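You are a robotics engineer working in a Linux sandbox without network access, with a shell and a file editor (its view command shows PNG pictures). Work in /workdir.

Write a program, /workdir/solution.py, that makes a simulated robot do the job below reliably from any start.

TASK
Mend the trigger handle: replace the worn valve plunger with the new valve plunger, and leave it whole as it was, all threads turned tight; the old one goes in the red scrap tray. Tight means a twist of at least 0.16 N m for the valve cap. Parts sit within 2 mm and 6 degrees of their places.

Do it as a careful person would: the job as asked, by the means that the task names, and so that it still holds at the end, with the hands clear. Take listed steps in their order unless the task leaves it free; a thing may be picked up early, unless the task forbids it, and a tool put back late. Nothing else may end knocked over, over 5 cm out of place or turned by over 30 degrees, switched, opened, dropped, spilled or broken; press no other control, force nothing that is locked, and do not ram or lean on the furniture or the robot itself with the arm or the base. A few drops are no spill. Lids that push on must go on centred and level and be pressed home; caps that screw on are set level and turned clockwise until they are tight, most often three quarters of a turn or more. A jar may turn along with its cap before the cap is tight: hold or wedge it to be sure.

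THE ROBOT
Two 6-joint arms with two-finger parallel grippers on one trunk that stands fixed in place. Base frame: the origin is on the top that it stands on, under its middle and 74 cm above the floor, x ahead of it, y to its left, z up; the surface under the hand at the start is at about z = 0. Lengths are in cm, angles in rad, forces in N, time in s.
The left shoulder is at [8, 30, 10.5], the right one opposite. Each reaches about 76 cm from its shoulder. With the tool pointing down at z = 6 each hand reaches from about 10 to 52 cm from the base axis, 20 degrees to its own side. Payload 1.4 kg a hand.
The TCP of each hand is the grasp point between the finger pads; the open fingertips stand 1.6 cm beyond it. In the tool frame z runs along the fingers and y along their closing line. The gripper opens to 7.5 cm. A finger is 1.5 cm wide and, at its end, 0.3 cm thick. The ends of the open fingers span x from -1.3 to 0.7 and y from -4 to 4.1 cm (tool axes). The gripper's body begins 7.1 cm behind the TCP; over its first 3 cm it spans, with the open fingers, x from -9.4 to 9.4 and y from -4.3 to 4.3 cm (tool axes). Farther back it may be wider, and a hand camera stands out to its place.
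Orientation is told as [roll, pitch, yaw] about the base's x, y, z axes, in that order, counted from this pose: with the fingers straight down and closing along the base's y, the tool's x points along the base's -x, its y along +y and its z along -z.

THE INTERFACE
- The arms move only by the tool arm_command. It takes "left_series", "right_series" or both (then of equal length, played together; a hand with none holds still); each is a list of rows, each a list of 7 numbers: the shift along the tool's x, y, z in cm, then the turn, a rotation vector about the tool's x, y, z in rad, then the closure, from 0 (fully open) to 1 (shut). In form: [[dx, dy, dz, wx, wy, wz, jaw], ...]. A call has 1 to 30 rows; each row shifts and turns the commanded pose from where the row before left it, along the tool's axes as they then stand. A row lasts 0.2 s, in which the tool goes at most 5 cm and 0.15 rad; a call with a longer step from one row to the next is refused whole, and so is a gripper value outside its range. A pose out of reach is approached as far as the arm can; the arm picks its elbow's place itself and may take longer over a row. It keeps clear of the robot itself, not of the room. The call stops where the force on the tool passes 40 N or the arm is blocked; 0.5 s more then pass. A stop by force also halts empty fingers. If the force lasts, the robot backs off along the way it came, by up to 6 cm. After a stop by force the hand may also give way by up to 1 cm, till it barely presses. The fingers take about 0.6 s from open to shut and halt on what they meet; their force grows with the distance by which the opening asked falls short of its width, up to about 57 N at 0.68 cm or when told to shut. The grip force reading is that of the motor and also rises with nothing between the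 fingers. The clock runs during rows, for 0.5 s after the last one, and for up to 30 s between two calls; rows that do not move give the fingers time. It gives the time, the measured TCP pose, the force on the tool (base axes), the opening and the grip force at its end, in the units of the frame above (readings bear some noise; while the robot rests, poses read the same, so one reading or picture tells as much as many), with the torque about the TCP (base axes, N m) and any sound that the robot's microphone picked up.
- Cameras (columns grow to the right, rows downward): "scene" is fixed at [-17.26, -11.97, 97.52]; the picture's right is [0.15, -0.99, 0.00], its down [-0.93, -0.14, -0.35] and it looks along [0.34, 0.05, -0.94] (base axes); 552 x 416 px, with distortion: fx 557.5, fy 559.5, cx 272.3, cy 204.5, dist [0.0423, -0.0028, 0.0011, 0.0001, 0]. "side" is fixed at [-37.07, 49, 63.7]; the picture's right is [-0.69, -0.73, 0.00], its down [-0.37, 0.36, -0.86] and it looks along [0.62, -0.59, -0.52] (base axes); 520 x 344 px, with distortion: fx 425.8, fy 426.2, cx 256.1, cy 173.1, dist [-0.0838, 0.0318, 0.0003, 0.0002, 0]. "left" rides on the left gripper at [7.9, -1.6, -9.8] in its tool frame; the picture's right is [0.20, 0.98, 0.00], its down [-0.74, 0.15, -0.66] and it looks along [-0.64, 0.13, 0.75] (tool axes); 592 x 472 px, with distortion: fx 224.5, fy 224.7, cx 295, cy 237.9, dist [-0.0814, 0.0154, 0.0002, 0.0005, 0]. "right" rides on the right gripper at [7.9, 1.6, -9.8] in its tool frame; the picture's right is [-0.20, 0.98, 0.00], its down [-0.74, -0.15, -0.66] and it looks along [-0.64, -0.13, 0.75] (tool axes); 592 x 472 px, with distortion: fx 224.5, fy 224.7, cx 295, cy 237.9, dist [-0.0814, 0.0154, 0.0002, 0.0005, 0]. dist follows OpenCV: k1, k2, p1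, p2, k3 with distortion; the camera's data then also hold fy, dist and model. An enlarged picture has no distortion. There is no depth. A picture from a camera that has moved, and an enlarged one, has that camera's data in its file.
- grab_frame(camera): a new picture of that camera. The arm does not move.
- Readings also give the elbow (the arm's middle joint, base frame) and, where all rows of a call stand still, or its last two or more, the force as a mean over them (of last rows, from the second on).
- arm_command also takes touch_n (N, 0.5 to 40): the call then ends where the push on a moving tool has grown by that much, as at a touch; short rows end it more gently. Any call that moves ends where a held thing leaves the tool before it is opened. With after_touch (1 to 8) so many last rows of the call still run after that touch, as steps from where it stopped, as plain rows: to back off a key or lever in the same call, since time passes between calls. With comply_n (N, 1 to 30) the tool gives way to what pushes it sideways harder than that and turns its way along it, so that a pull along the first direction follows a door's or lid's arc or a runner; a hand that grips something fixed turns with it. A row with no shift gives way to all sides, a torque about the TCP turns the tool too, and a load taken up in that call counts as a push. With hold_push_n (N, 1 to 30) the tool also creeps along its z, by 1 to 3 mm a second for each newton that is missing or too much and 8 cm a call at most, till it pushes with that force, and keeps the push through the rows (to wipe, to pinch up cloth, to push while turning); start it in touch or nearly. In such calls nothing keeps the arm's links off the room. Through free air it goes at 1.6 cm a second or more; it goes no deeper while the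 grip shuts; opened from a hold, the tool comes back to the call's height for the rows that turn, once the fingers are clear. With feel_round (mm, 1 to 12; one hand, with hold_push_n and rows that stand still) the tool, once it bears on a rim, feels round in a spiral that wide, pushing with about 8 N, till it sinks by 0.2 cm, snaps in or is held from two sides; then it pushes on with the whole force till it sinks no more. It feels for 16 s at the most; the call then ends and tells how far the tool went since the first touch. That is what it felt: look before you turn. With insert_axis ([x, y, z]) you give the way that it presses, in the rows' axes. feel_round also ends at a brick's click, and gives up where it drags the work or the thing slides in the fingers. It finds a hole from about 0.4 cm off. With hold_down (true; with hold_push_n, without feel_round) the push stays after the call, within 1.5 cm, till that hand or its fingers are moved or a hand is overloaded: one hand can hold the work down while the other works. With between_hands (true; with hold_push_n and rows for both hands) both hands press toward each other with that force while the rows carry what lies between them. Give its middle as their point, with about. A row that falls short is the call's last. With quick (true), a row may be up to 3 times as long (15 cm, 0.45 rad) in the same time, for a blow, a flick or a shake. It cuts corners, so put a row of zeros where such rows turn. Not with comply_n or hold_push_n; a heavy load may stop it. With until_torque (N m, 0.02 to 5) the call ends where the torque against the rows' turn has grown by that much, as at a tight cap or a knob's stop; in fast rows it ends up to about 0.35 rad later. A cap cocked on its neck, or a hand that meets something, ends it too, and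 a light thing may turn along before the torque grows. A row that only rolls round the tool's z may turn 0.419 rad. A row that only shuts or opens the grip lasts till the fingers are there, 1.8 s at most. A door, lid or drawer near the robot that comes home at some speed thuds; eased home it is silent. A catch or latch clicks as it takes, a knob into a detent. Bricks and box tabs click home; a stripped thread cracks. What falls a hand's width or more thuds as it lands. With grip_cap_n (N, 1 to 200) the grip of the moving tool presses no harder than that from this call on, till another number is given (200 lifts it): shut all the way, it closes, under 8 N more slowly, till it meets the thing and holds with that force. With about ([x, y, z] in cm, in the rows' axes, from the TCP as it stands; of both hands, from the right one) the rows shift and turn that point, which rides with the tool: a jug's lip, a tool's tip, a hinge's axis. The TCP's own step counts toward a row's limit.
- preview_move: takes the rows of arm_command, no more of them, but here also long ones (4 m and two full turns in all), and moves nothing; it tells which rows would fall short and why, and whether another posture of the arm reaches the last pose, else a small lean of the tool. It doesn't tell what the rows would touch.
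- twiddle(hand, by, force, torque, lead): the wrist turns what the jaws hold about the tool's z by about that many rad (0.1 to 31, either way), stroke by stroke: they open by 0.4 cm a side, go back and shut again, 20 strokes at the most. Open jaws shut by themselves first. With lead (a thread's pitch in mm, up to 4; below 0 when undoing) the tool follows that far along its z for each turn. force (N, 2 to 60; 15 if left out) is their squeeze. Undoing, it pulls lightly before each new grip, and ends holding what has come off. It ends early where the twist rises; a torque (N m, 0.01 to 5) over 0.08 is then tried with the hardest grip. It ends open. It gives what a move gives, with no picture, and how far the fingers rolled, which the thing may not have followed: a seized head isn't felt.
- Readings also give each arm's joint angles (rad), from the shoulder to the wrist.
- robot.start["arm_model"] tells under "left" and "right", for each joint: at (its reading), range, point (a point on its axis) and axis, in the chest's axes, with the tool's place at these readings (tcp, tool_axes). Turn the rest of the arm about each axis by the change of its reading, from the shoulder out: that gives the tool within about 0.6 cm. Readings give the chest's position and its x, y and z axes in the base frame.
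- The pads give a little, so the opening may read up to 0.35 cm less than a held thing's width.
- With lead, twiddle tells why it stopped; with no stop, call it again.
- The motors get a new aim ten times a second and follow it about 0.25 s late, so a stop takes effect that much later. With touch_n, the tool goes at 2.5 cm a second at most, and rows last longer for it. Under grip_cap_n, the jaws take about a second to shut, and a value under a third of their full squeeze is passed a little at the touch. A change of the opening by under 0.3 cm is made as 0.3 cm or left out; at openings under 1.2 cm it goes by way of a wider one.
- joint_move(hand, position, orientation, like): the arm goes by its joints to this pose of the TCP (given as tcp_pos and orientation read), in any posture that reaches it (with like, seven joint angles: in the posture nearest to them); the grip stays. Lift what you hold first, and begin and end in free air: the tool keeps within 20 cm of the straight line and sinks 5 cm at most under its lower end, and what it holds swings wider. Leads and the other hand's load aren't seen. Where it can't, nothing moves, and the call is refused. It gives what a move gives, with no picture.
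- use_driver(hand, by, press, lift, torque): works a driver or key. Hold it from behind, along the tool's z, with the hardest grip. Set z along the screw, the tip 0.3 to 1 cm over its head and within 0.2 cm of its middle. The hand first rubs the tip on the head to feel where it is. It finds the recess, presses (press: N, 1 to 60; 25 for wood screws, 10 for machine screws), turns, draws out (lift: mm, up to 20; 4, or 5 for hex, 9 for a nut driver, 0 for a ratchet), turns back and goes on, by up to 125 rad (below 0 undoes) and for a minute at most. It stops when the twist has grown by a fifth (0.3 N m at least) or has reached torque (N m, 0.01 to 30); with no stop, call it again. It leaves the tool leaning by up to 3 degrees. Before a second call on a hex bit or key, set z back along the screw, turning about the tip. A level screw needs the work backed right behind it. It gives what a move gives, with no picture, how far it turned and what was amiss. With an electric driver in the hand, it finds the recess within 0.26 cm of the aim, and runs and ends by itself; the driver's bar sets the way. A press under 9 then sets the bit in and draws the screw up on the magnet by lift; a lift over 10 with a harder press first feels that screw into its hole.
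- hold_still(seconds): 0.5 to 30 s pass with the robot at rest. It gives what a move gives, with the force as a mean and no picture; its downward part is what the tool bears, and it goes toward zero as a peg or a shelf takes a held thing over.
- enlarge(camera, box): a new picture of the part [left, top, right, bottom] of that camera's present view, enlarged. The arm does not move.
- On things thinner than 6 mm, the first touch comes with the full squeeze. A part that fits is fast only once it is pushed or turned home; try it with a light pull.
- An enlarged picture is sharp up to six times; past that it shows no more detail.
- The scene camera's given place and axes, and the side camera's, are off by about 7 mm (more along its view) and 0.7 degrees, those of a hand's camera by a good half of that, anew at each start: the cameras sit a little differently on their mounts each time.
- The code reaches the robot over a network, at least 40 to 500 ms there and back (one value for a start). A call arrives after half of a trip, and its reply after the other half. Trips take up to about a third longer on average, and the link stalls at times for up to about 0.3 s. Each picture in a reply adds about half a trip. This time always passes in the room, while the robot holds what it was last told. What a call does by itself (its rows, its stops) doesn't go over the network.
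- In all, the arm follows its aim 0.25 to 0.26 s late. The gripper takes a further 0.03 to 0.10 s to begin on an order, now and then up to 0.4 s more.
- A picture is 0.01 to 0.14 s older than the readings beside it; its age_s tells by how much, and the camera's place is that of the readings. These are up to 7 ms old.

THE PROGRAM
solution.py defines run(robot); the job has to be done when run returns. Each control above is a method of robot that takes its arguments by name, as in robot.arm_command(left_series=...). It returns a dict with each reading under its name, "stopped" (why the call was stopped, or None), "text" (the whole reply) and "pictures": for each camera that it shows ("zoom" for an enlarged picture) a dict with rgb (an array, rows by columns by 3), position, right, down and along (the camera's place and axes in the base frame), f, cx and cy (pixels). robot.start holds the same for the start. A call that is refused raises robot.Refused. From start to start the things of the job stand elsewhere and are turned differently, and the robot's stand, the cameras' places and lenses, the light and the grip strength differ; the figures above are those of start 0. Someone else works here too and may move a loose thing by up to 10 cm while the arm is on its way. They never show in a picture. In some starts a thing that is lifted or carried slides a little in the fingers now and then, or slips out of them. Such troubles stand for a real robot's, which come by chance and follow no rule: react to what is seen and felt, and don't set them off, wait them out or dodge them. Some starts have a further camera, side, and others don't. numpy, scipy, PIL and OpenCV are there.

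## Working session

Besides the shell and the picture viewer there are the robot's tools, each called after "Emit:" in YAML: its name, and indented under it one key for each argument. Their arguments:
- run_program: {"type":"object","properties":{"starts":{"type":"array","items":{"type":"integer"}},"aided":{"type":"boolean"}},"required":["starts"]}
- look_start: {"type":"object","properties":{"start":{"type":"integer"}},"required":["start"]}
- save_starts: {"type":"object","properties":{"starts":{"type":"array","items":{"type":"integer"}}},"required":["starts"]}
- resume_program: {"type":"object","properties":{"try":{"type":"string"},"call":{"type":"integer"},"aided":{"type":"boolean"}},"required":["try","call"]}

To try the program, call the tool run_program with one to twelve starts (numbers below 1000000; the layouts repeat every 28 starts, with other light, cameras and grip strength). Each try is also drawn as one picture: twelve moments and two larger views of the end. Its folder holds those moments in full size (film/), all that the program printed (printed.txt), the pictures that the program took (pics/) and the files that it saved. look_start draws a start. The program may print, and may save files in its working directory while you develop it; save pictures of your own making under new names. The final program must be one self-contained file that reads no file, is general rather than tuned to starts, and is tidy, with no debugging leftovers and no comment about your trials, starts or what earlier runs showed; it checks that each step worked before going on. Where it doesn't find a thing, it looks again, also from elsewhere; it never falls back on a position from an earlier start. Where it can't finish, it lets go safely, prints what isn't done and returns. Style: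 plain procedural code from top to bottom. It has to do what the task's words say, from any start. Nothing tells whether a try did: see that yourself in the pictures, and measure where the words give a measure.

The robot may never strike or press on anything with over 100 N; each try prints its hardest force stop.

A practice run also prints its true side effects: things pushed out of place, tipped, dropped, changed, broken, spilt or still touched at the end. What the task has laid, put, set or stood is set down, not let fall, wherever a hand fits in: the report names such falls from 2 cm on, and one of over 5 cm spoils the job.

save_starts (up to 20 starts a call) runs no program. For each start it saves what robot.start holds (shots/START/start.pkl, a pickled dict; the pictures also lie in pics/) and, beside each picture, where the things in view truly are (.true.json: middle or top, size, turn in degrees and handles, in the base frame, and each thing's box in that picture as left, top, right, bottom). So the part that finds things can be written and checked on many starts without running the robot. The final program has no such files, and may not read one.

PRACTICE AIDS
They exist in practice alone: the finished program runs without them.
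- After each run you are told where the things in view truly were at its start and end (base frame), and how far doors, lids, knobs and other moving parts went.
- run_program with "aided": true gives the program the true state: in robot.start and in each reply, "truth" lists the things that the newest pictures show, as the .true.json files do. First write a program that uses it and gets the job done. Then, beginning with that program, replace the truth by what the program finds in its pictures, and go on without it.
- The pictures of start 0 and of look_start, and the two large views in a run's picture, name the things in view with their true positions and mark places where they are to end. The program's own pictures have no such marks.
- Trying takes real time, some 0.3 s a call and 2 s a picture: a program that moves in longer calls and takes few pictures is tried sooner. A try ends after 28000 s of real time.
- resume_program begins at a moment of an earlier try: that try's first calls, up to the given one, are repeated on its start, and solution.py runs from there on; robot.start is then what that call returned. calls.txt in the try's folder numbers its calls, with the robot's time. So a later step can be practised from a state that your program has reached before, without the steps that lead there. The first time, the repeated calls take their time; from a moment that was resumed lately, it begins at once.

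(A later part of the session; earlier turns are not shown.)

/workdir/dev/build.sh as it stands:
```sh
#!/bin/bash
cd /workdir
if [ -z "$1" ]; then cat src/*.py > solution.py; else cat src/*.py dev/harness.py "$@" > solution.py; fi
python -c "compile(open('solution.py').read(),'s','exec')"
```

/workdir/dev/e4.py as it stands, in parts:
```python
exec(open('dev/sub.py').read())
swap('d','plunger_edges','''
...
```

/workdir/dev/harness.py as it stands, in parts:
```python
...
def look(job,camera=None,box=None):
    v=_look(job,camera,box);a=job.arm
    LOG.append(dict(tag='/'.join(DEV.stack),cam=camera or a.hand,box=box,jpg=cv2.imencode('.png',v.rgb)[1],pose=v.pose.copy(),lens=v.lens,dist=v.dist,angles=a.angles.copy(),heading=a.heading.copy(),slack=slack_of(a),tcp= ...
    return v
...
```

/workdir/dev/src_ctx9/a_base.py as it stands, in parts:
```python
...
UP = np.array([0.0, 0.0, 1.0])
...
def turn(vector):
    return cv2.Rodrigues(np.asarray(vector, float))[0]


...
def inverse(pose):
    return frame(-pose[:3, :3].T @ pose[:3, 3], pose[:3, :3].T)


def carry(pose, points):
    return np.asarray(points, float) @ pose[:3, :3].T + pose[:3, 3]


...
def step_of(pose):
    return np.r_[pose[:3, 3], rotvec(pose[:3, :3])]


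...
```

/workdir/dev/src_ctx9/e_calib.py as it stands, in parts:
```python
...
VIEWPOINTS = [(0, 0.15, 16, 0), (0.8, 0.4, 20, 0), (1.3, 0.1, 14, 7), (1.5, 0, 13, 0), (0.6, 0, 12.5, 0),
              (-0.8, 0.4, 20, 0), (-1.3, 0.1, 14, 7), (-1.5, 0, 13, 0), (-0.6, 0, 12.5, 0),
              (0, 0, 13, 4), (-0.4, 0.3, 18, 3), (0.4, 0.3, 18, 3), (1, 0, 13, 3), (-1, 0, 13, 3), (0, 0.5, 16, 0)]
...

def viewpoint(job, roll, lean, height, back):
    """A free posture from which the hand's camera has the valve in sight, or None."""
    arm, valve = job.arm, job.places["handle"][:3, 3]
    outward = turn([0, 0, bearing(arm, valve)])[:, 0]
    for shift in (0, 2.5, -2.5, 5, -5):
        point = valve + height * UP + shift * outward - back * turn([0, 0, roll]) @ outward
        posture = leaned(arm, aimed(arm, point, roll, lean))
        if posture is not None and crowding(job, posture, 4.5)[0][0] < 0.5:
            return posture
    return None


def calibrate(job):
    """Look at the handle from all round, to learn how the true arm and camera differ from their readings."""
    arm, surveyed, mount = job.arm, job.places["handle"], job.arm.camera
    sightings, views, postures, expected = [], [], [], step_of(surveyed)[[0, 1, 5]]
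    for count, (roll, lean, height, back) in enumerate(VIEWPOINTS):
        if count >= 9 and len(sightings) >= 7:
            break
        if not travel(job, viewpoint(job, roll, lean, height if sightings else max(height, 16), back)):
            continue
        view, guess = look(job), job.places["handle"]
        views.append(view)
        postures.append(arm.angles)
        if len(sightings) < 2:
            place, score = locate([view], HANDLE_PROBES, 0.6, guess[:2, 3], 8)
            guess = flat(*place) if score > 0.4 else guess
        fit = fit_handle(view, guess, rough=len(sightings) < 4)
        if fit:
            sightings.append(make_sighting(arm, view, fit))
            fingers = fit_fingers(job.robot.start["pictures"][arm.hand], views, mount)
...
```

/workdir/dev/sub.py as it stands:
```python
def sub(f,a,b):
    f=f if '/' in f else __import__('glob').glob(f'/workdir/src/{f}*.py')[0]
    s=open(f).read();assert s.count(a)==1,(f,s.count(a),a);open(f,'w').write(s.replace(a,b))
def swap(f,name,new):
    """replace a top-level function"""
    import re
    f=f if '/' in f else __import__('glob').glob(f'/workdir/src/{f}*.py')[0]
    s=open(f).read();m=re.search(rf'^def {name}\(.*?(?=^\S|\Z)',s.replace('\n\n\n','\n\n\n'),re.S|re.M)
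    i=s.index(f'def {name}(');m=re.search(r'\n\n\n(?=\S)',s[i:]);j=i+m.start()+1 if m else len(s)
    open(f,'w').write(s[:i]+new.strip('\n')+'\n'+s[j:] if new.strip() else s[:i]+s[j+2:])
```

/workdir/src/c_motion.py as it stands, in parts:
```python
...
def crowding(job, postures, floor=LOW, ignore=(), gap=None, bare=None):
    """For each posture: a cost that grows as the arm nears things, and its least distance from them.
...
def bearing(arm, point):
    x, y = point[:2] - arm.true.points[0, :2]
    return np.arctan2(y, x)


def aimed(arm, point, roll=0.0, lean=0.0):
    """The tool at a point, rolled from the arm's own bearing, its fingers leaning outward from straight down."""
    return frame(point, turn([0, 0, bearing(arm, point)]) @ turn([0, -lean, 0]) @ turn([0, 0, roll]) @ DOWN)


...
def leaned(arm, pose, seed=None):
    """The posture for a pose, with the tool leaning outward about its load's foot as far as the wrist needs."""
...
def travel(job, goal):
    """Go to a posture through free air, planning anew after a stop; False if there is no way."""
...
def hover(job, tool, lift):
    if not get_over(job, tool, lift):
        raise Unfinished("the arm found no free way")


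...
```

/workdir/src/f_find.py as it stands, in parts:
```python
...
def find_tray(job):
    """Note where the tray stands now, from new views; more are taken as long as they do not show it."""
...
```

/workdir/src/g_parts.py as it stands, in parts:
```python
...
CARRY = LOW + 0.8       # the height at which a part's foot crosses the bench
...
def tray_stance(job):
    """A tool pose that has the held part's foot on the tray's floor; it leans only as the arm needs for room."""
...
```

```bash
cd /workdir && cat src/g_parts.py src/h_cap.py src/i_run.py
```

```text
# ---------------------------------------------------------------- setting down

CARRY = LOW + 0.8       # the height at which a part's foot crosses the bench


def check_hold(job):
    """See how the part sits in the fingers; False if it cannot be made out."""
    arm = job.arm
    for spread in ([0.2, 0.07, 0.25, 0.01, 0.035], [0.45, 0.07, 0.5, 0.01, 0.15]):
        fit = see_part(job, arm.held, tool_now(arm) @ arm.hold, spread)
        if fit and fit.share > 0.5:
            arm.hold = inverse(tool_now(arm)) @ fit.pose
            return True
    return False


def lower(job, tool, start, end, pace=0.3):
    """Feel the way down from one height over a pose to another; tells the height at which the tool rests."""
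    for height in np.linspace(start, end, 2 + int((start - end) / pace))[1:]:
        straight(job, over(job.arm, tool, height), free=False)
        left = tool_now(job.arm)[2, 3] - tool[2, 3]
        if left - height > 0.4:
            break
    return left


def let_go(job, lift):
    """Open the fingers without a jerk, and rise."""
    arm = job.arm
    relax(job)
    width, arm.held = arm.gap, None
    set_jaw(job, width + 2)
    rise(job, carry(tool_now(arm), [0, 0, 1.6])[2] + lift)


def crowded(job, spot):
    """Whether the hand's camera shows anything but the bench round a spot."""
    view = look(job)
    view.robot = cv2.erode(view.robot, np.ones((21, 21)))
    keep(job, [view])
    row, column, seen = laid_flat(view, 0)
    near = seen & (np.linalg.norm(BENCH - spot, axis=-1) < 3)
    return (colour_maps(view)[row, column, GREEN][near] < 0.2).sum() * CELL ** 2 > 1.0


def parking_places(job, hold, bare=None):
    """Poses on the bare bench at which a part in this hold can be set down, the handiest first."""
    tried = []
    for spot in bare_spots(job):
        if len(tried) < 50 and all(np.linalg.norm(spot - other) > 3.5 for other in tried):
            tried.append(spot)
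            ways = stances(job, hold, spot, CARRY, [job.arm.held], bare)
            if ways and ways[0][0] < (0.3 if bare is None else 1.5) + 0.1 * len(tried):
                yield ways[0][1]


def park(job, name, rest=None, places=None):
    """Set the held part down on a bare place of the bench, and see that it is there.

    For a part that does not hang upright, rest is the pose in the tool frame that is to come onto one of the places.
    """
    arm = job.arm
    for pose in places or parking_places(job, arm.hold):
        if not get_over(job, pose @ inverse(arm.hold if rest is None else rest), CARRY) or crowded(job, pose[:3, 3]):
            continue
        if rest is None:
            check_hold(job)
        tool = pose @ inverse(arm.hold if rest is None else rest)
        straight(job, over(arm, tool, 0.8))
        settle(job, over(arm, tool, 0.8), 0.15, 2)
        lower(job, tool, 0.8, -0.9)
        job.places[name] = frame((tool_now(arm) @ arm.hold)[:3, 3])
        let_go(job, CARRY)
        if rest is not None or not stands(job, name):
            find(job, name)
        return True
    raise Unfinished(f"there is no bare place for the {name}")


def tray_stance(job):
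    """A tool pose that has the held part's foot on the tray's floor; it leans only as the arm needs for room."""
    arm, tray, options = job.arm, job.places["tray"], []
    bare = bare_map(job, tray[:3, 3], 9.5)
    for lean in np.arange(6) * 0.15:
        spots = carry(tray, lattice([-3, 0, 3], [-1.5, 0, 1.5], [0.4 + 0.7 * lean]))
        for spot, (aside, roll) in product(spots, lattice([0, -0.4, 0.4, -0.8, 0.8], [0, -0.4, 0.4])):
            axes = turn([0, 0, bearing(arm, spot) + aside]) @ turn([0, -lean, 0]) @ turn([0, 0, roll])
            tool = frame(spot, axes) @ inverse(arm.hold)
            low = reach(arm, tool)
            high = None if low is None else leaned(arm, raised(tool, CARRY), low)
            if high is not None:
                cost, room = crowding(job, [low, high], -0.3, gap=arm.gap + 2, bare=bare)
                awkward = 3 * lean + 0.1 * (np.linalg.norm(spot - tray[:3, 3]) + aside ** 2 + roll ** 2)
                options.append((cost.sum() + 10 * max(-room.min(), 0) + awkward, tool))
        if any(cost < 3 * lean + 1.5 for cost, _ in options):
            break
    if not options:
        raise Unfinished("the scrap tray is out of the hand's reach")
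    return min(options, key=lambda option: option[0])[1]


def scrap(job, name):
    """Set the held part down in the tray; False if it is not to be seen there afterwards."""
    arm = job.arm
    for _ in range(4):
        tool = tray_stance(job)
        hover(job, tool, CARRY)
        find_tray(job)
        foot = carry(inverse(job.places["tray"]) @ tool @ arm.hold, [0, 0, 0])
        if (np.abs(foot[:2]) < [4, 2.3]).all():
            straight(job, raised(tool, 1.2))
            lower(job, tool, 1.2, -1.5, 0.4)
            let_go(job, CARRY)
            return in_tray(job)
    raise Unfinished(f"the scrap tray did not stay in its place for the {name}")


def lift_of(job, name):
    """How far a part has to rise from its seat to be clear of what stays in the valve."""
    below = [PARTS[other].seat + PARTS[other].height for other in job.stack if other != name]
    return max([NECK + 0.3] + below) + 0.7 - PARTS[name].seat


def valve_stances(job, name, hold):
    return stances(job, hold, job.valve + PARTS[name].seat * UP, lift_of(job, name), ["valve", name])


def stir(job, tool, height):
    """Slide the held part round on what it has met, bearing lightly, till it sinks; tells the tool's height."""
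    middle = over(job.arm, tool, height - 0.45)
    for radius in (0.15, 0.3):
        circle = [frame(shift) @ middle for shift in radius * spokes_at(np.arange(9) * np.pi / 4)]
        postures = [leaned(job.arm, pose, job.arm.angles) for pose in [*circle, middle]]
        follow(job, [posture for posture in postures if posture is not None], free=False)
        left = lower(job, tool, height - 0.45, height - 0.7)
        if left < height - 0.4:
            break
    return left


def insert(job, name):
    """Lower the held part into its seat in the valve; where it will not go in, park it to be gripped anew."""
    arm, lift = job.arm, lift_of(job, name)
    for attempt in range(4):
        ways = valve_stances(job, name, arm.hold)
        ways = [pose for cost, pose in ways if cost < ways[0][0] + 0.3]
        if not ways:
            break
        pose = ways[5 * attempt % len(ways)]
        hover(job, pose @ inverse(arm.hold), lift)
        check_hold(job)
        tool = pose @ inverse(arm.hold)
        straight(job, over(arm, tool, lift - 0.4))
        if settle(job, over(arm, tool, lift - 0.4), 0.05) > 0.5:
            continue
        height = lower(job, tool, lift - 0.4, -0.4)
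        for _ in range(2):
            if height > 0.35:
                sunk = stir(job, tool, height)
                if sunk > height - 0.4:
                    break
                height = lower(job, tool, sunk, -0.4)
        if height < PARTS[name].leeway:
            job.stack.append(name)
            let_go(job, lift)
            return True
        straight(job, over(arm, tool, lift))
    park(job, name)
    return False


# ---------------------------------------------------------------- picking up

TURN_UP = 1.4       # a lying part that is turned up so far and set down finds its foot by itself


def choose_grip(job, name, tried):
    """The part's pose and its hold in the hand that leave the arm the most room, there and at the valve.

    The tool's pose is added to those tried, and a grip that is like one of them is taken only for want of another.
    """
    part, options = PARTS[name], []
    for lean in (0, 0.15, -0.15, 0.3, -0.3, 0.45, 0.6):
        hold = hold_of(max(part.grip, NECK + 0.4 - part.seat + tip_depth(lean)), lean)
        at_valve = valve_stances(job, name, hold)
        here = at_valve if name in job.stack else stances(job, hold, job.places[name][:3, 3], CARRY, [name])
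        awkward = (at_valve[0][0] if at_valve else 20) + 4 * abs(lean) * (1 + abs(lean))
        for cost, pose in here:
            apart = [np.linalg.norm(step_of(hold @ inverse(pose) @ tool) * [1, 1, 1, 8, 8, 8]) for tool in tried]
            options.append((cost + awkward + 5 * np.less(apart, 2).sum(), pose, hold))
        if any(cost < 0.6 for cost, _, _ in options):
            break
    if not options:
        raise Unfinished(f"the {name} is out of the hand's reach")
    _, pose, hold = min(options, key=lambda option: option[0])
    tried.append(pose @ inverse(hold))
    return pose, hold


def close_on(job, name, pose, lift):
    """Shut the fingers on a part that is at a pose, and lift it; False if they did not get it."""
    arm, part = job.arm, PARTS[name]
    set_jaw(job, 0, part.force)
    if abs(arm.gap - part.width) < 0.3:
        arm.held, arm.hold = name, inverse(tool_now(arm)) @ pose
        arm.hold[1, 3] = 0
        job.places.pop(name, None)
        job.stack = [other for other in job.stack if other != name]
    else:
        set_jaw(job, part.width + 2.2)
    straight(job, raised(tool_now(arm), lift), 0.4)
    return arm.held == name


def take_from_valve(job, name):
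    """Draw a part out of the valve; False if the fingers do not find it there."""
    lift, tried = lift_of(job, name), []
    set_jaw(job, PARTS[name].width + 2.2)
    for _ in range(2):
        pose, hold = choose_grip(job, name, tried)
        tool = pose @ inverse(hold)
        hover(job, tool, lift)
        straight(job, tool)
        settle(job, tool)
        if close_on(job, name, pose, lift):
            rise(job, pose[2, 3] + lift + (0 if check_hold(job) else 1))
            return True
    return False


def fallen_grips(job, name, lying):
    """Ways to grip a part that lies at a pose, the best first; the fingers square up one that they take askew.

    Leaning fingers can turn it up; where they have no room, it can only be laid elsewhere. A grip has the tool's
    pose and, in its frame, the part's pose (hold) and the pose that is to come onto the bench (rest).
    """
    arm, part, grips = job.arm, PARTS[name], []
    bare = bare_map(job, carry(lying, part.height / 2 * UP), 4)
    x, y, _ = carry(lying, part.grip * UP)
    ways = np.vstack([lattice([-0.55, -0.45, -0.35], [0], [np.pi]), lattice([0.6, 0.7, 0.8], [0], [0]),
                      lattice([0, 0.25], [0, -0.45, 0.45], [0, np.pi])])
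    for lean, skew, about_face in ways:
        pose = flat(x, y, skew) @ flat(-x, -y, 0) @ lying
        to_foot = np.arctan2(-pose[1, 2], -pose[0, 2])
        tool = gripping([x, y, max(part.radius, tip_depth(lean))], to_foot + about_face, lean)
        low = reach(arm, tool)
        high = None if low is None else leaned(arm, raised(tool, CARRY), low)
        if high is None:
            continue
        turns_up = abs(lean) > 0.3
        cost, room = crowding(job, [low, high], -0.5, [name], part.width + 2.4, bare if turns_up else None)
        rest = hold_of(part.grip, lean - np.sign(lean) * TURN_UP) if turns_up else inverse(tool) @ flat(x, y, to_foot)
        if room.min() > 0.3:
            grips.append(SimpleNamespace(tool=tool, hold=inverse(tool) @ pose, rest=rest, turns_up=turns_up,
                                         cost=cost.sum() + (-abs(lean) if turns_up else 10 + lean + 3 * abs(skew))))
    return sorted(grips, key=lambda grip: grip.cost)


def plan_standing(job, name):
    """A grip on a lying part, and places where it will then stand, or lie so that it can be turned up."""
    bare = bare_map(job)
    for grip in fallen_grips(job, name, job.places[name])[:8]:
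        places = (place for place in parking_places(job, grip.rest, bare) if grip.turns_up
                  or any(later.turns_up for later in fallen_grips(job, name, place @ inverse(grip.rest) @ grip.hold)))
        places = list(islice(places, 3))
        if places:
            return grip, places
    raise Unfinished(f"the {name} has fallen where the hand cannot pick it up")


def stand_up(job, name):
    """Pick a lying part up, with the fingertips just off the bench, and set it down again."""
    grip, places = plan_standing(job, name)
    hover(job, grip.tool, CARRY)
    straight(job, raised(grip.tool, 1))
    settle(job, raised(grip.tool, 1), 0.15, 3)
    straight(job, raised(grip.tool, lower(job, grip.tool, 1, -0.9) + 0.15), free=False)
    if close_on(job, name, tool_now(job.arm) @ grip.hold, CARRY):
        park(job, name, grip.rest, places)
    else:
        find(job, name)


def come_down_to(job, name, tried, looking):
    """Bring the open fingers round a standing part; its pose, or None if a look on the way shows it elsewhere."""
    pose, hold = choose_grip(job, name, tried)
    hover(job, pose @ inverse(hold), CARRY)
    for height in (1.2, 0):
        if looking and not (stands(job, name) and np.linalg.norm((job.places[name] - pose)[:3, 3]) < 0.5 + height):
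            return None
        pose[:3, 3] = job.places[name][:3, 3]
        straight(job, raised(pose @ inverse(hold), height))
    return pose if settle(job, pose @ inverse(hold), 0.08) < 0.4 else None


def take_from_bench(job, name):
    """Pick a part up by its top. Every third try goes by the view from above alone, as glare can spoil close ones."""
    tried = []
    for attempt in range(9):
        set_jaw(job, PARTS[name].width + 2.4)
        if lies(job, name):
            stand_up(job, name)
            continue
        pose = come_down_to(job, name, tried, looking=attempt % 3 < 2)
        if pose is not None and close_on(job, name, pose, CARRY):
            check_hold(job)
            return
        rise(job, CARRY)
        find(job, name)
    raise Unfinished(f"the {name} could not be picked up")


# ---------------------------------------------------------------- turning the cap

PITCH = 0.2 / (2 * np.pi)       # how far the cap rises for each rad
TIGHT = 0.21                    # the twist in N m, beyond all friction, at which the cap counts as tight
TIGHT_SEAT = 6.0                # the height of the cap's foot when it is screwed home
CAP_HOLD = hold_of(PARTS["cap"].grip, 0)


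def on_cap(job, foot, roll):
    """The tool's pose on the cap, whose foot is at a height."""
    spot = job.valve + foot * UP
    return frame(spot, turn([0, 0, bearing(job.arm, spot) + roll])) @ inverse(CAP_HOLD)


def stroke_range(job):
    """The longest run of rolls through which the hand is free to turn the cap."""
    rolls, best, run_of = np.linspace(-1.5, 1.5, 21), [], []
    postures = [reach(job.arm, on_cap(job, TIGHT_SEAT, roll)) for roll in rolls]
    rooms = [-np.inf if posture is None else crowding(job, posture, ignore=["valve"], gap=5)[1][0]
             for posture in postures]
    for roll, room in zip(rolls, rooms):
        run_of = run_of + [roll] if room > np.clip(max(rooms) - 0.9, -1, 0.3) else []
        best = max(best, run_of, key=len)
    if len(best) < 5:
        raise Unfinished("the hand has no room to turn the cap")
    return best[0], best[-1]


def roll_round(job, foot, start, end, lead=0.0, **options):
    """Roll the tool round the valve's axis, rising with the thread if it has a lead."""
    postures = [job.arm.angles]
    for roll in np.linspace(start, end, 2 + int(abs(end - start) / 0.13))[1:]:
        postures.append(leaned(job.arm, on_cap(job, foot + lead * (roll - start), roll), postures[-1]))
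    return follow(job, postures[1:], not lead, **options)


def grip_cap(job, foot, roll, force):
    """Shut the fingers on the cap on the valve; False, with the fingers open again, if they do not find it."""
    for _ in range(2):
        settle(job, on_cap(job, foot, roll), 0.12, 3)
        set_jaw(job, 0, force)
        if abs(job.arm.gap - PARTS["cap"].width) < 0.35:
            return True
        set_jaw(job, 5)
    rise(job, valve_top(job) + 1)
    return False


def come_to_cap(job, foot, roll):
    set_jaw(job, 5)
    hover(job, on_cap(job, foot, roll), 2.8)
    straight(job, on_cap(job, foot, roll))


def unscrew(job):
    """Turn the cap back, stroke by stroke, till a light pull lifts it; False if it is not on the valve."""
    arm, (first, last), cap = job.arm, stroke_range(job), PARTS["cap"]
    turned, foot = 0.0, TIGHT_SEAT
    come_to_cap(job, foot, first)
    while turned < 45:
        if not grip_cap(job, foot, first, 45 if turned == 0 else cap.force):
            return False
        roll_round(job, foot, first, last, PITCH)
        turned += last - first
        foot = min(TIGHT_SEAT + PITCH * turned, cap.seat)
        relax(job)
        arm.held, arm.hold, before = "cap", CAP_HOLD, tool_now(arm)
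        straight(job, over(arm, before, 1.0), free=False)
        if tool_now(arm)[2, 3] - before[2, 3] > 0.6:
            job.stack.remove("cap")
            for height in (2.0, lift_of(job, "cap")):
                straight(job, over(arm, before, height), 0.4)
            check_hold(job)
            rise(job, cap.seat + lift_of(job, "cap"))
            return True
        straight(job, on_cap(job, foot, last), free=False)
        arm.held = None
        set_jaw(job, 4.8)
        roll_round(job, foot, last, first)
    raise Unfinished("the cap did not come off")


def twist_now(job, notable):
    """The twist on the tool about the upright; a notable one is read several times."""
    twists = [job.arm.torque[2]]
    while twists[0] > notable and len(twists) < 3:
        send(job, [])
        twists.append(job.arm.torque[2])
    return np.mean(twists)


def screw_down(job):
    """Turn the cap clockwise till it takes clearly more twist than while it ran freely; False if that is too soon."""
    arm, (last, first), seat = job.arm, stroke_range(job), PARTS["cap"].seat
    turned, foot, twists = 0.0, seat, [0.12]
    come_to_cap(job, foot, first)
    while turned < 32 and grip_cap(job, foot, first, 32 if turned < 21 else 45):
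        rolls = np.linspace(first, last, 2 + int((first - last) / 0.55))
        for start, end in zip(rolls, rolls[1:]):
            roll_round(job, foot - 0.1, start, end, PITCH)
            turned += start - end
            foot = max(seat - PITCH * turned, TIGHT_SEAT)
            twists.append(twist_now(job, np.median(twists) + 0.15))
            if twists[-1] > np.median(twists) + TIGHT:
                let_go(job, 3.5)
                return foot < TIGHT_SEAT + 0.25
            if arm.gap < 2:
                break
        set_jaw(job, 4.8)
        roll_round(job, foot, end, first)
    rise(job, valve_top(job) + 1)
    return False


# ---------------------------------------------------------------- the job

def make_job(robot):
    start = robot.start
    return SimpleNamespace(robot=robot, arm=make_arm(start, "right"), other=make_arm(start, "left"), places={},
                           stack=["worn plunger", "spring", "cap"], shift=np.eye(4), views=[], bare=False,
                           cameras=[name for name in ("scene", "side") if name in start["pictures"]])


def get_ready(job):
    survey(job)
    calibrate(job)
    search(job, "new plunger")
    if "tray" not in job.places:
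        find_tray(job)


def pick_up(job, name, lost):
    """Take a part from the valve or the bench; one that was lost from sight is looked for first."""
    if name in job.stack:
        if unscrew(job) if name == "cap" else take_from_valve(job, name):
            return
        job.stack.remove(name)
        lost = True
    if lost:
        find(job, name)
    take_from_bench(job, name)


def after_slip(job, name):
    """Take the empty fingers clear. A part that fell near the valve is first felt for in it."""
    spot = tool_now(job.arm)[:3, 3] * [1, 1, 0]
    near_valve = np.linalg.norm(spot - job.valve) < 10
    if near_valve and name not in job.stack:
        job.stack.append(name)
    if not near_valve:
        job.places[name] = frame(spot)
    set_jaw(job, PARTS[name].width + 2.2)
    rise(job, valve_top(job) + 1 if near_valve else CARRY)


def move(job, name, put_down):
    """Pick a part up and put it down as told, again and again till that has worked."""
    for attempt in range(6):
        try:
            pick_up(job, name, lost=attempt > 0)
            if put_down(job, name):
                return
        except Slipped as trouble:
            print(f"Picking up again: {trouble}.")
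            after_slip(job, name)
            if put_down is scrap and name not in job.stack and in_tray(job):
                del job.places[name]
                return
    raise Unfinished(f"the {name} could not be brought to its place")


def close_valve(job):
    """Set the cap on and screw it tight; one that jams early or does not take is set on anew."""
    for _ in range(3):
        move(job, "cap", insert)
        if screw_down(job):
            return
    raise Unfinished("the cap did not go down its thread")


def withdraw(job):
    """Set down whatever is still held, and take the open hand clear."""
    arm = job.arm
    try:
        if arm.held:
            park(job, arm.held)
    except Unfinished:
        if arm.held:
            lower(job, tool_now(arm), 0, -tool_now(arm)[2, 3])
    arm.held = None
    set_jaw(job, max(arm.gap, 5))
    rise(job, 14)


def run(robot):
    job = make_job(robot)
    steps = [("find the handle, the new plunger and the tray", get_ready),
             ("take the cap off", move, "cap", park),
             ("take the spring out", move, "spring", park),
             ("put the worn plunger in the scrap tray", move, "worn plunger", scrap),
             ("put the new plunger in", move, "new plunger", insert),
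             ("put the spring back", move, "spring", insert),
             ("screw the cap on tight", close_valve)]
    try:
        while steps:
            _, step, *details = steps[0]
            step(job, *details)
            del steps[0]
    except (Unfinished, robot.Refused) as trouble:
        print(f"Stopped: {trouble}. Not done: {'; '.join(step[0] for step in steps)}.")
    try:
        withdraw(job)
    except (Unfinished, robot.Refused) as trouble:
        print(f"The hand could not be taken clear: {trouble}.")
```

```bash
cd /workdir && cp -r src dev/src_ctx10 && python - <<'EOF'
exec(open('dev/sub.py').read())
swap('e','viewpoint','''
def viewpoint(job, roll, lean, height, back, most_cost):
    """A free posture from which the hand's camera has the valve in sight, or None."""
    arm, valve = job.arm, job.places["handle"][:3, 3]
    outward = turn([0, 0, bearing(arm, valve)])[:, 0]
    for shift in (0, 2.5, -2.5, 5, -5):
        point = valve + height * UP + shift * outward - back * turn([0, 0, roll]) @ outward
        posture = leaned(arm, aimed(arm, point, roll, lean))
        if posture is not None:
            cost, room = crowding(job, posture)
            if cost[0] < most_cost and room[0] > 0.1:
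                return posture
    return None
''')
sub('e','''    sightings, views, postures, expected = [], [], [], step_of(surveyed)[[0, 1, 5]]
    for count, (roll, lean, height, back) in enumerate(VIEWPOINTS):
        if count >= 9 and len(sightings) >= 7:
            break
        if not travel(job, viewpoint(job, roll, lean, height if sightings else max(height, 16), back)):
            continue
        view, guess = look(job), job.places["handle"]
''','''    sightings, views, postures, visited, expected = [], [], [], [], step_of(surveyed)[[0, 1, 5]]
    for count, (most_cost, (roll, lean, height, back)) in enumerate(product((0.5, 3), VIEWPOINTS)):
        if count >= 9 and len(sightings) >= 7:
            break
        if count % len(VIEWPOINTS) in visited:
            continue
        if not travel(job, viewpoint(job, roll, lean, height if sightings else max(height, 16), back, most_cost)):
            continue
        view, guess = look(job), job.places["handle"]
        visited.append(count)
''')
sub('g','''    for _ in range(4):
        tool = tray_stance(job)
        hover(job, tool, CARRY)
        find_tray(job)
        foot = carry(inverse(job.places["tray"]) @ tool @ arm.hold, [0, 0, 0])
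        if (np.abs(foot[:2]) < [4, 2.3]).all():''','''    for leeway in (0, 0.3, 0.6, 0.9, 0.9):
        tool = tray_stance(job)
        hover(job, tool, CARRY)
        find_tray(job)
        foot = carry(inverse(job.places["tray"]) @ tool @ arm.hold, [0, 0, 0])
        if (np.abs(foot[:2]) - leeway < [4, 2.3]).all():''')
EOF
dev/build.sh dev/none.py && awk 'length>120' src/*.py; cat dev/none.py; cat dev/harness.py; cat dev/sum.py
```

```text
# ================= development harness =================
import pickle,time,traceback,sys,functools
np.set_printoptions(precision=2,suppress=True,linewidth=220)
LOG=[];DEV=SimpleNamespace(truth={},now={},clock=0,job=None,tag='',calls=0,depth=0,stack=[])
class Spy:
    def __init__(s,robot): s._r=robot;s.start=robot.start;s.Refused=robot.Refused;s.see(robot.start)
    def see(s,r):
        DEV.clock=r.get('clock',DEV.clock);DEV.reply=r
        if 'truth' in r and r.get('pictures'):
            DEV.now={t['name']:t for t in r['truth'] if 'centre' in t};DEV.truth.update(DEV.now)
        if r is not s.start:
            ex=[l for l in r['text'].split('\n') if l and l.split(':')[0] not in r and not l.startswith('truth') and 'joints allow' not in l]
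            if ex and not r.get('pictures'): P('   !!',ex)
    def __getattr__(s,k):
        def f(**a):
            r=getattr(s._r,k)(**a);DEV.calls+=1;s.see(r)
            if k=='joint_move': P('RESYNC')
            return r
        return f
TRACE=open('trace.txt','w');_print=print
def P(*a): _print(f'[{DEV.clock:.0f}s c{DEV.calls}]'+' '*len(DEV.stack),*a,file=TRACE,flush=True)
def print(*a,**k): _print(*a,**k);P(*a)
def brief(x):
    if isinstance(x,np.ndarray) and x.shape==(4,4): return f'{x[:3,3]} tilt{np.degrees(x[:2,2]).round(1)}'
    if isinstance(x,(float,np.floating)): return f'{x:.2f}'
    if isinstance(x,(tuple,list)): return '('+', '.join(brief(y) for y in x)+')'
    return str(x)
def state(job):
    a=job.arm;t=tool_now(a)
    return f'tcp {brief(t)} slack {(slack_of(a)*1e3).round().astype(int)} gap {a.gap}'+(f' foot {brief(t@a.hold)}' if a.held else '')
TN={'cap':'valve cap','spring':'valve spring','new plunger':'new valve plunger','worn plunger':'worn valve plunger'}
def true_of(name):
    t=DEV.now.get(TN[name]);return f"TRUE {t['centre']} tilt {t.get('tilt')} z {t.get('foot_top_z')}" if t else ''
_look=look
def look(job,camera=None,box=None):
    v=_look(job,camera,box);a=job.arm
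    LOG.append(dict(tag='/'.join(DEV.stack),cam=camera or a.hand,box=box,jpg=cv2.imencode('.png',v.rgb)[1],pose=v.pose.copy(),lens=v.lens,dist=v.dist,angles=a.angles.copy(),heading=a.heading.copy(),slack=slack_of(a),tcp=a.tcp.copy(),true=a.true,camera=a.camera,gap=a.gap,held=a.held,hold=a.hold,truth=DEV.now,clock=DEV.clock,call=DEV.calls,places=dict(job.places),stack=list(job.stack),tool=tool_now(a)))
    return v
MOVES=[];_note=note
def note(job,reply):
    a=job.arm;before=a.angles;cmd=a.command
    try: return _note(job,reply)
    finally: MOVES.append(dict(tag='/'.join(DEV.stack),clock=DEV.clock,call=DEV.calls,before=before,q=a.angles,slack=slack_of(a),band=a.band.copy(),F=a.force,T=a.torque,gap=a.gap,held=a.held,tool=tool_now(a)))
_fit_part=fit_part
def fit_part(view,name,guess,spread,lowest=0.0):
    f=_fit_part(view,name,guess,spread);LOG[-1].setdefault('fits',[]).append(dict(name=name,guess=guess,spread=spread,lowest=lowest,fit=f))
    P('fit',name,f'share {f.share:.2f} n {f.fitting} at {brief(f.pose)} d {(f.pose-guess)[:3,3]}' if f else 'NONE',true_of(name));return f
_fit_fallen=fit_fallen
def fit_fallen(view,name,spot):
    f=_fit_fallen(view,name,spot);P('fallen',name,f'share {f.share:.2f} at {brief(f.pose)}' if f else 'NOT',true_of(name));return f
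def trace(name,show_state=False,enter=False):
    fn=globals()[name]
    def w(job,*a,**k):
        DEV.job=job;args=' '.join(brief(x) for x in a if not(isinstance(x,np.ndarray) and x.shape in((4,4),(6,))))
        if enter: P('>',name,args);snap(job)
        DEV.stack.append(name)
        try: r=fn(job,*a,**k)
        finally: DEV.stack.pop()
        P(name,args,'->',brief(r),state(job) if show_state else '');return r
    globals()[name]=w
def snap(job):
    d={k:v for k,v in vars(job).items() if k!='robot'}
    d['views']=[SimpleNamespace(**{**vars(v),'maps':None}) for v in job.views]
    d['start']={k:v for k,v in job.robot.start.items()}
    pickle.dump(d,open(f'job_{DEV.calls}.pkl','wb'))
for _n in('search','unscrew','park','take_from_valve','take_from_bench','scrap','insert','screw_down','stand_up','after_slip','find'):
    if _n in globals(): trace(_n,enter=True)
for _n in('settle','lower','stir','close_on','travel','roll_round'): trace(_n,True)
for _n in('lookout','sight','stands','crowded','stroke_range','twist_now','in_tray'): trace(_n)
_cal=calibrate
def calibrate(job):
    DEV.stack.append('cal');P({k:step_of(v)[[0,1,5]] for k,v in job.places.items()});_cal(job);DEV.stack.pop();a=job.arm
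    P('cal',a.hand,np.degrees(a.read.zero-a.true.zero).round(1),'H',step_of(job.places['handle'])[[0,1,5]],true_of('cap'))
_run=run
def run(robot):
    try: _run(Spy(robot))
    except Exception: traceback.print_exc(file=sys.stdout)
    pickle.dump(LOG,open('log.pkl','wb'));pickle.dump(MOVES,open('moves.pkl','wb'));P('END')

def restore(robot,run_name,call):
    d=pickle.load(open(f'/workdir/runs/{run_name}/job_{call}.pkl','rb'));now=robot.start
    robot.start=d.pop('start',None) or pickle.load(open(f"/workdir/shots/{run_name.split('start')[1]}/start.pkl",'rb'))
    job=SimpleNamespace(robot=robot,**d);DEV.calls=call;before=job.arm.tcp;take_readings(job.arm,now);P('restored, off by',(job.arm.tcp-before)[:3,3]);return job
def catch_up(job,run_name,call):
    """bring a restored job's arm to the state after a later call"""
    m=[m for m in pickle.load(open(f'/workdir/runs/{run_name}/moves.pkl','rb')) if m['call']<=call][-1];a=job.arm
    a.command=tool_pose(a.read,m['q']+m['slack']);a.band=m['band'];a.held=m['held'];a.jaw=1.0 if m['gap']<2.95 else round(1-m['gap']/7.5,3);DEV.calls=call
import sys,glob,re
for d in sorted(glob.glob(f'/workdir/runs/{sys.argv[1]}_*'),key=lambda d:int(d.split('start')[1])):
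    try: T=open(d+'/trace.txt').read().split('\n')
    except Exception: print(d,'no trace');continue
    n=lambda p:sum(bool(re.search(p,l)) for l in T)
    print(d.split('/')[-1],T[-2][:16],'stir',n(r'\] *stir'),'none',n('NONE'),'resync',n('RESYNC'),'!!',n('!!'),'search',n('> search'),[l.split('->')[1].strip() for l in T if re.search(r'\] *screw_down',l)],open(d+'/printed.txt').read()[-200:].strip())
```

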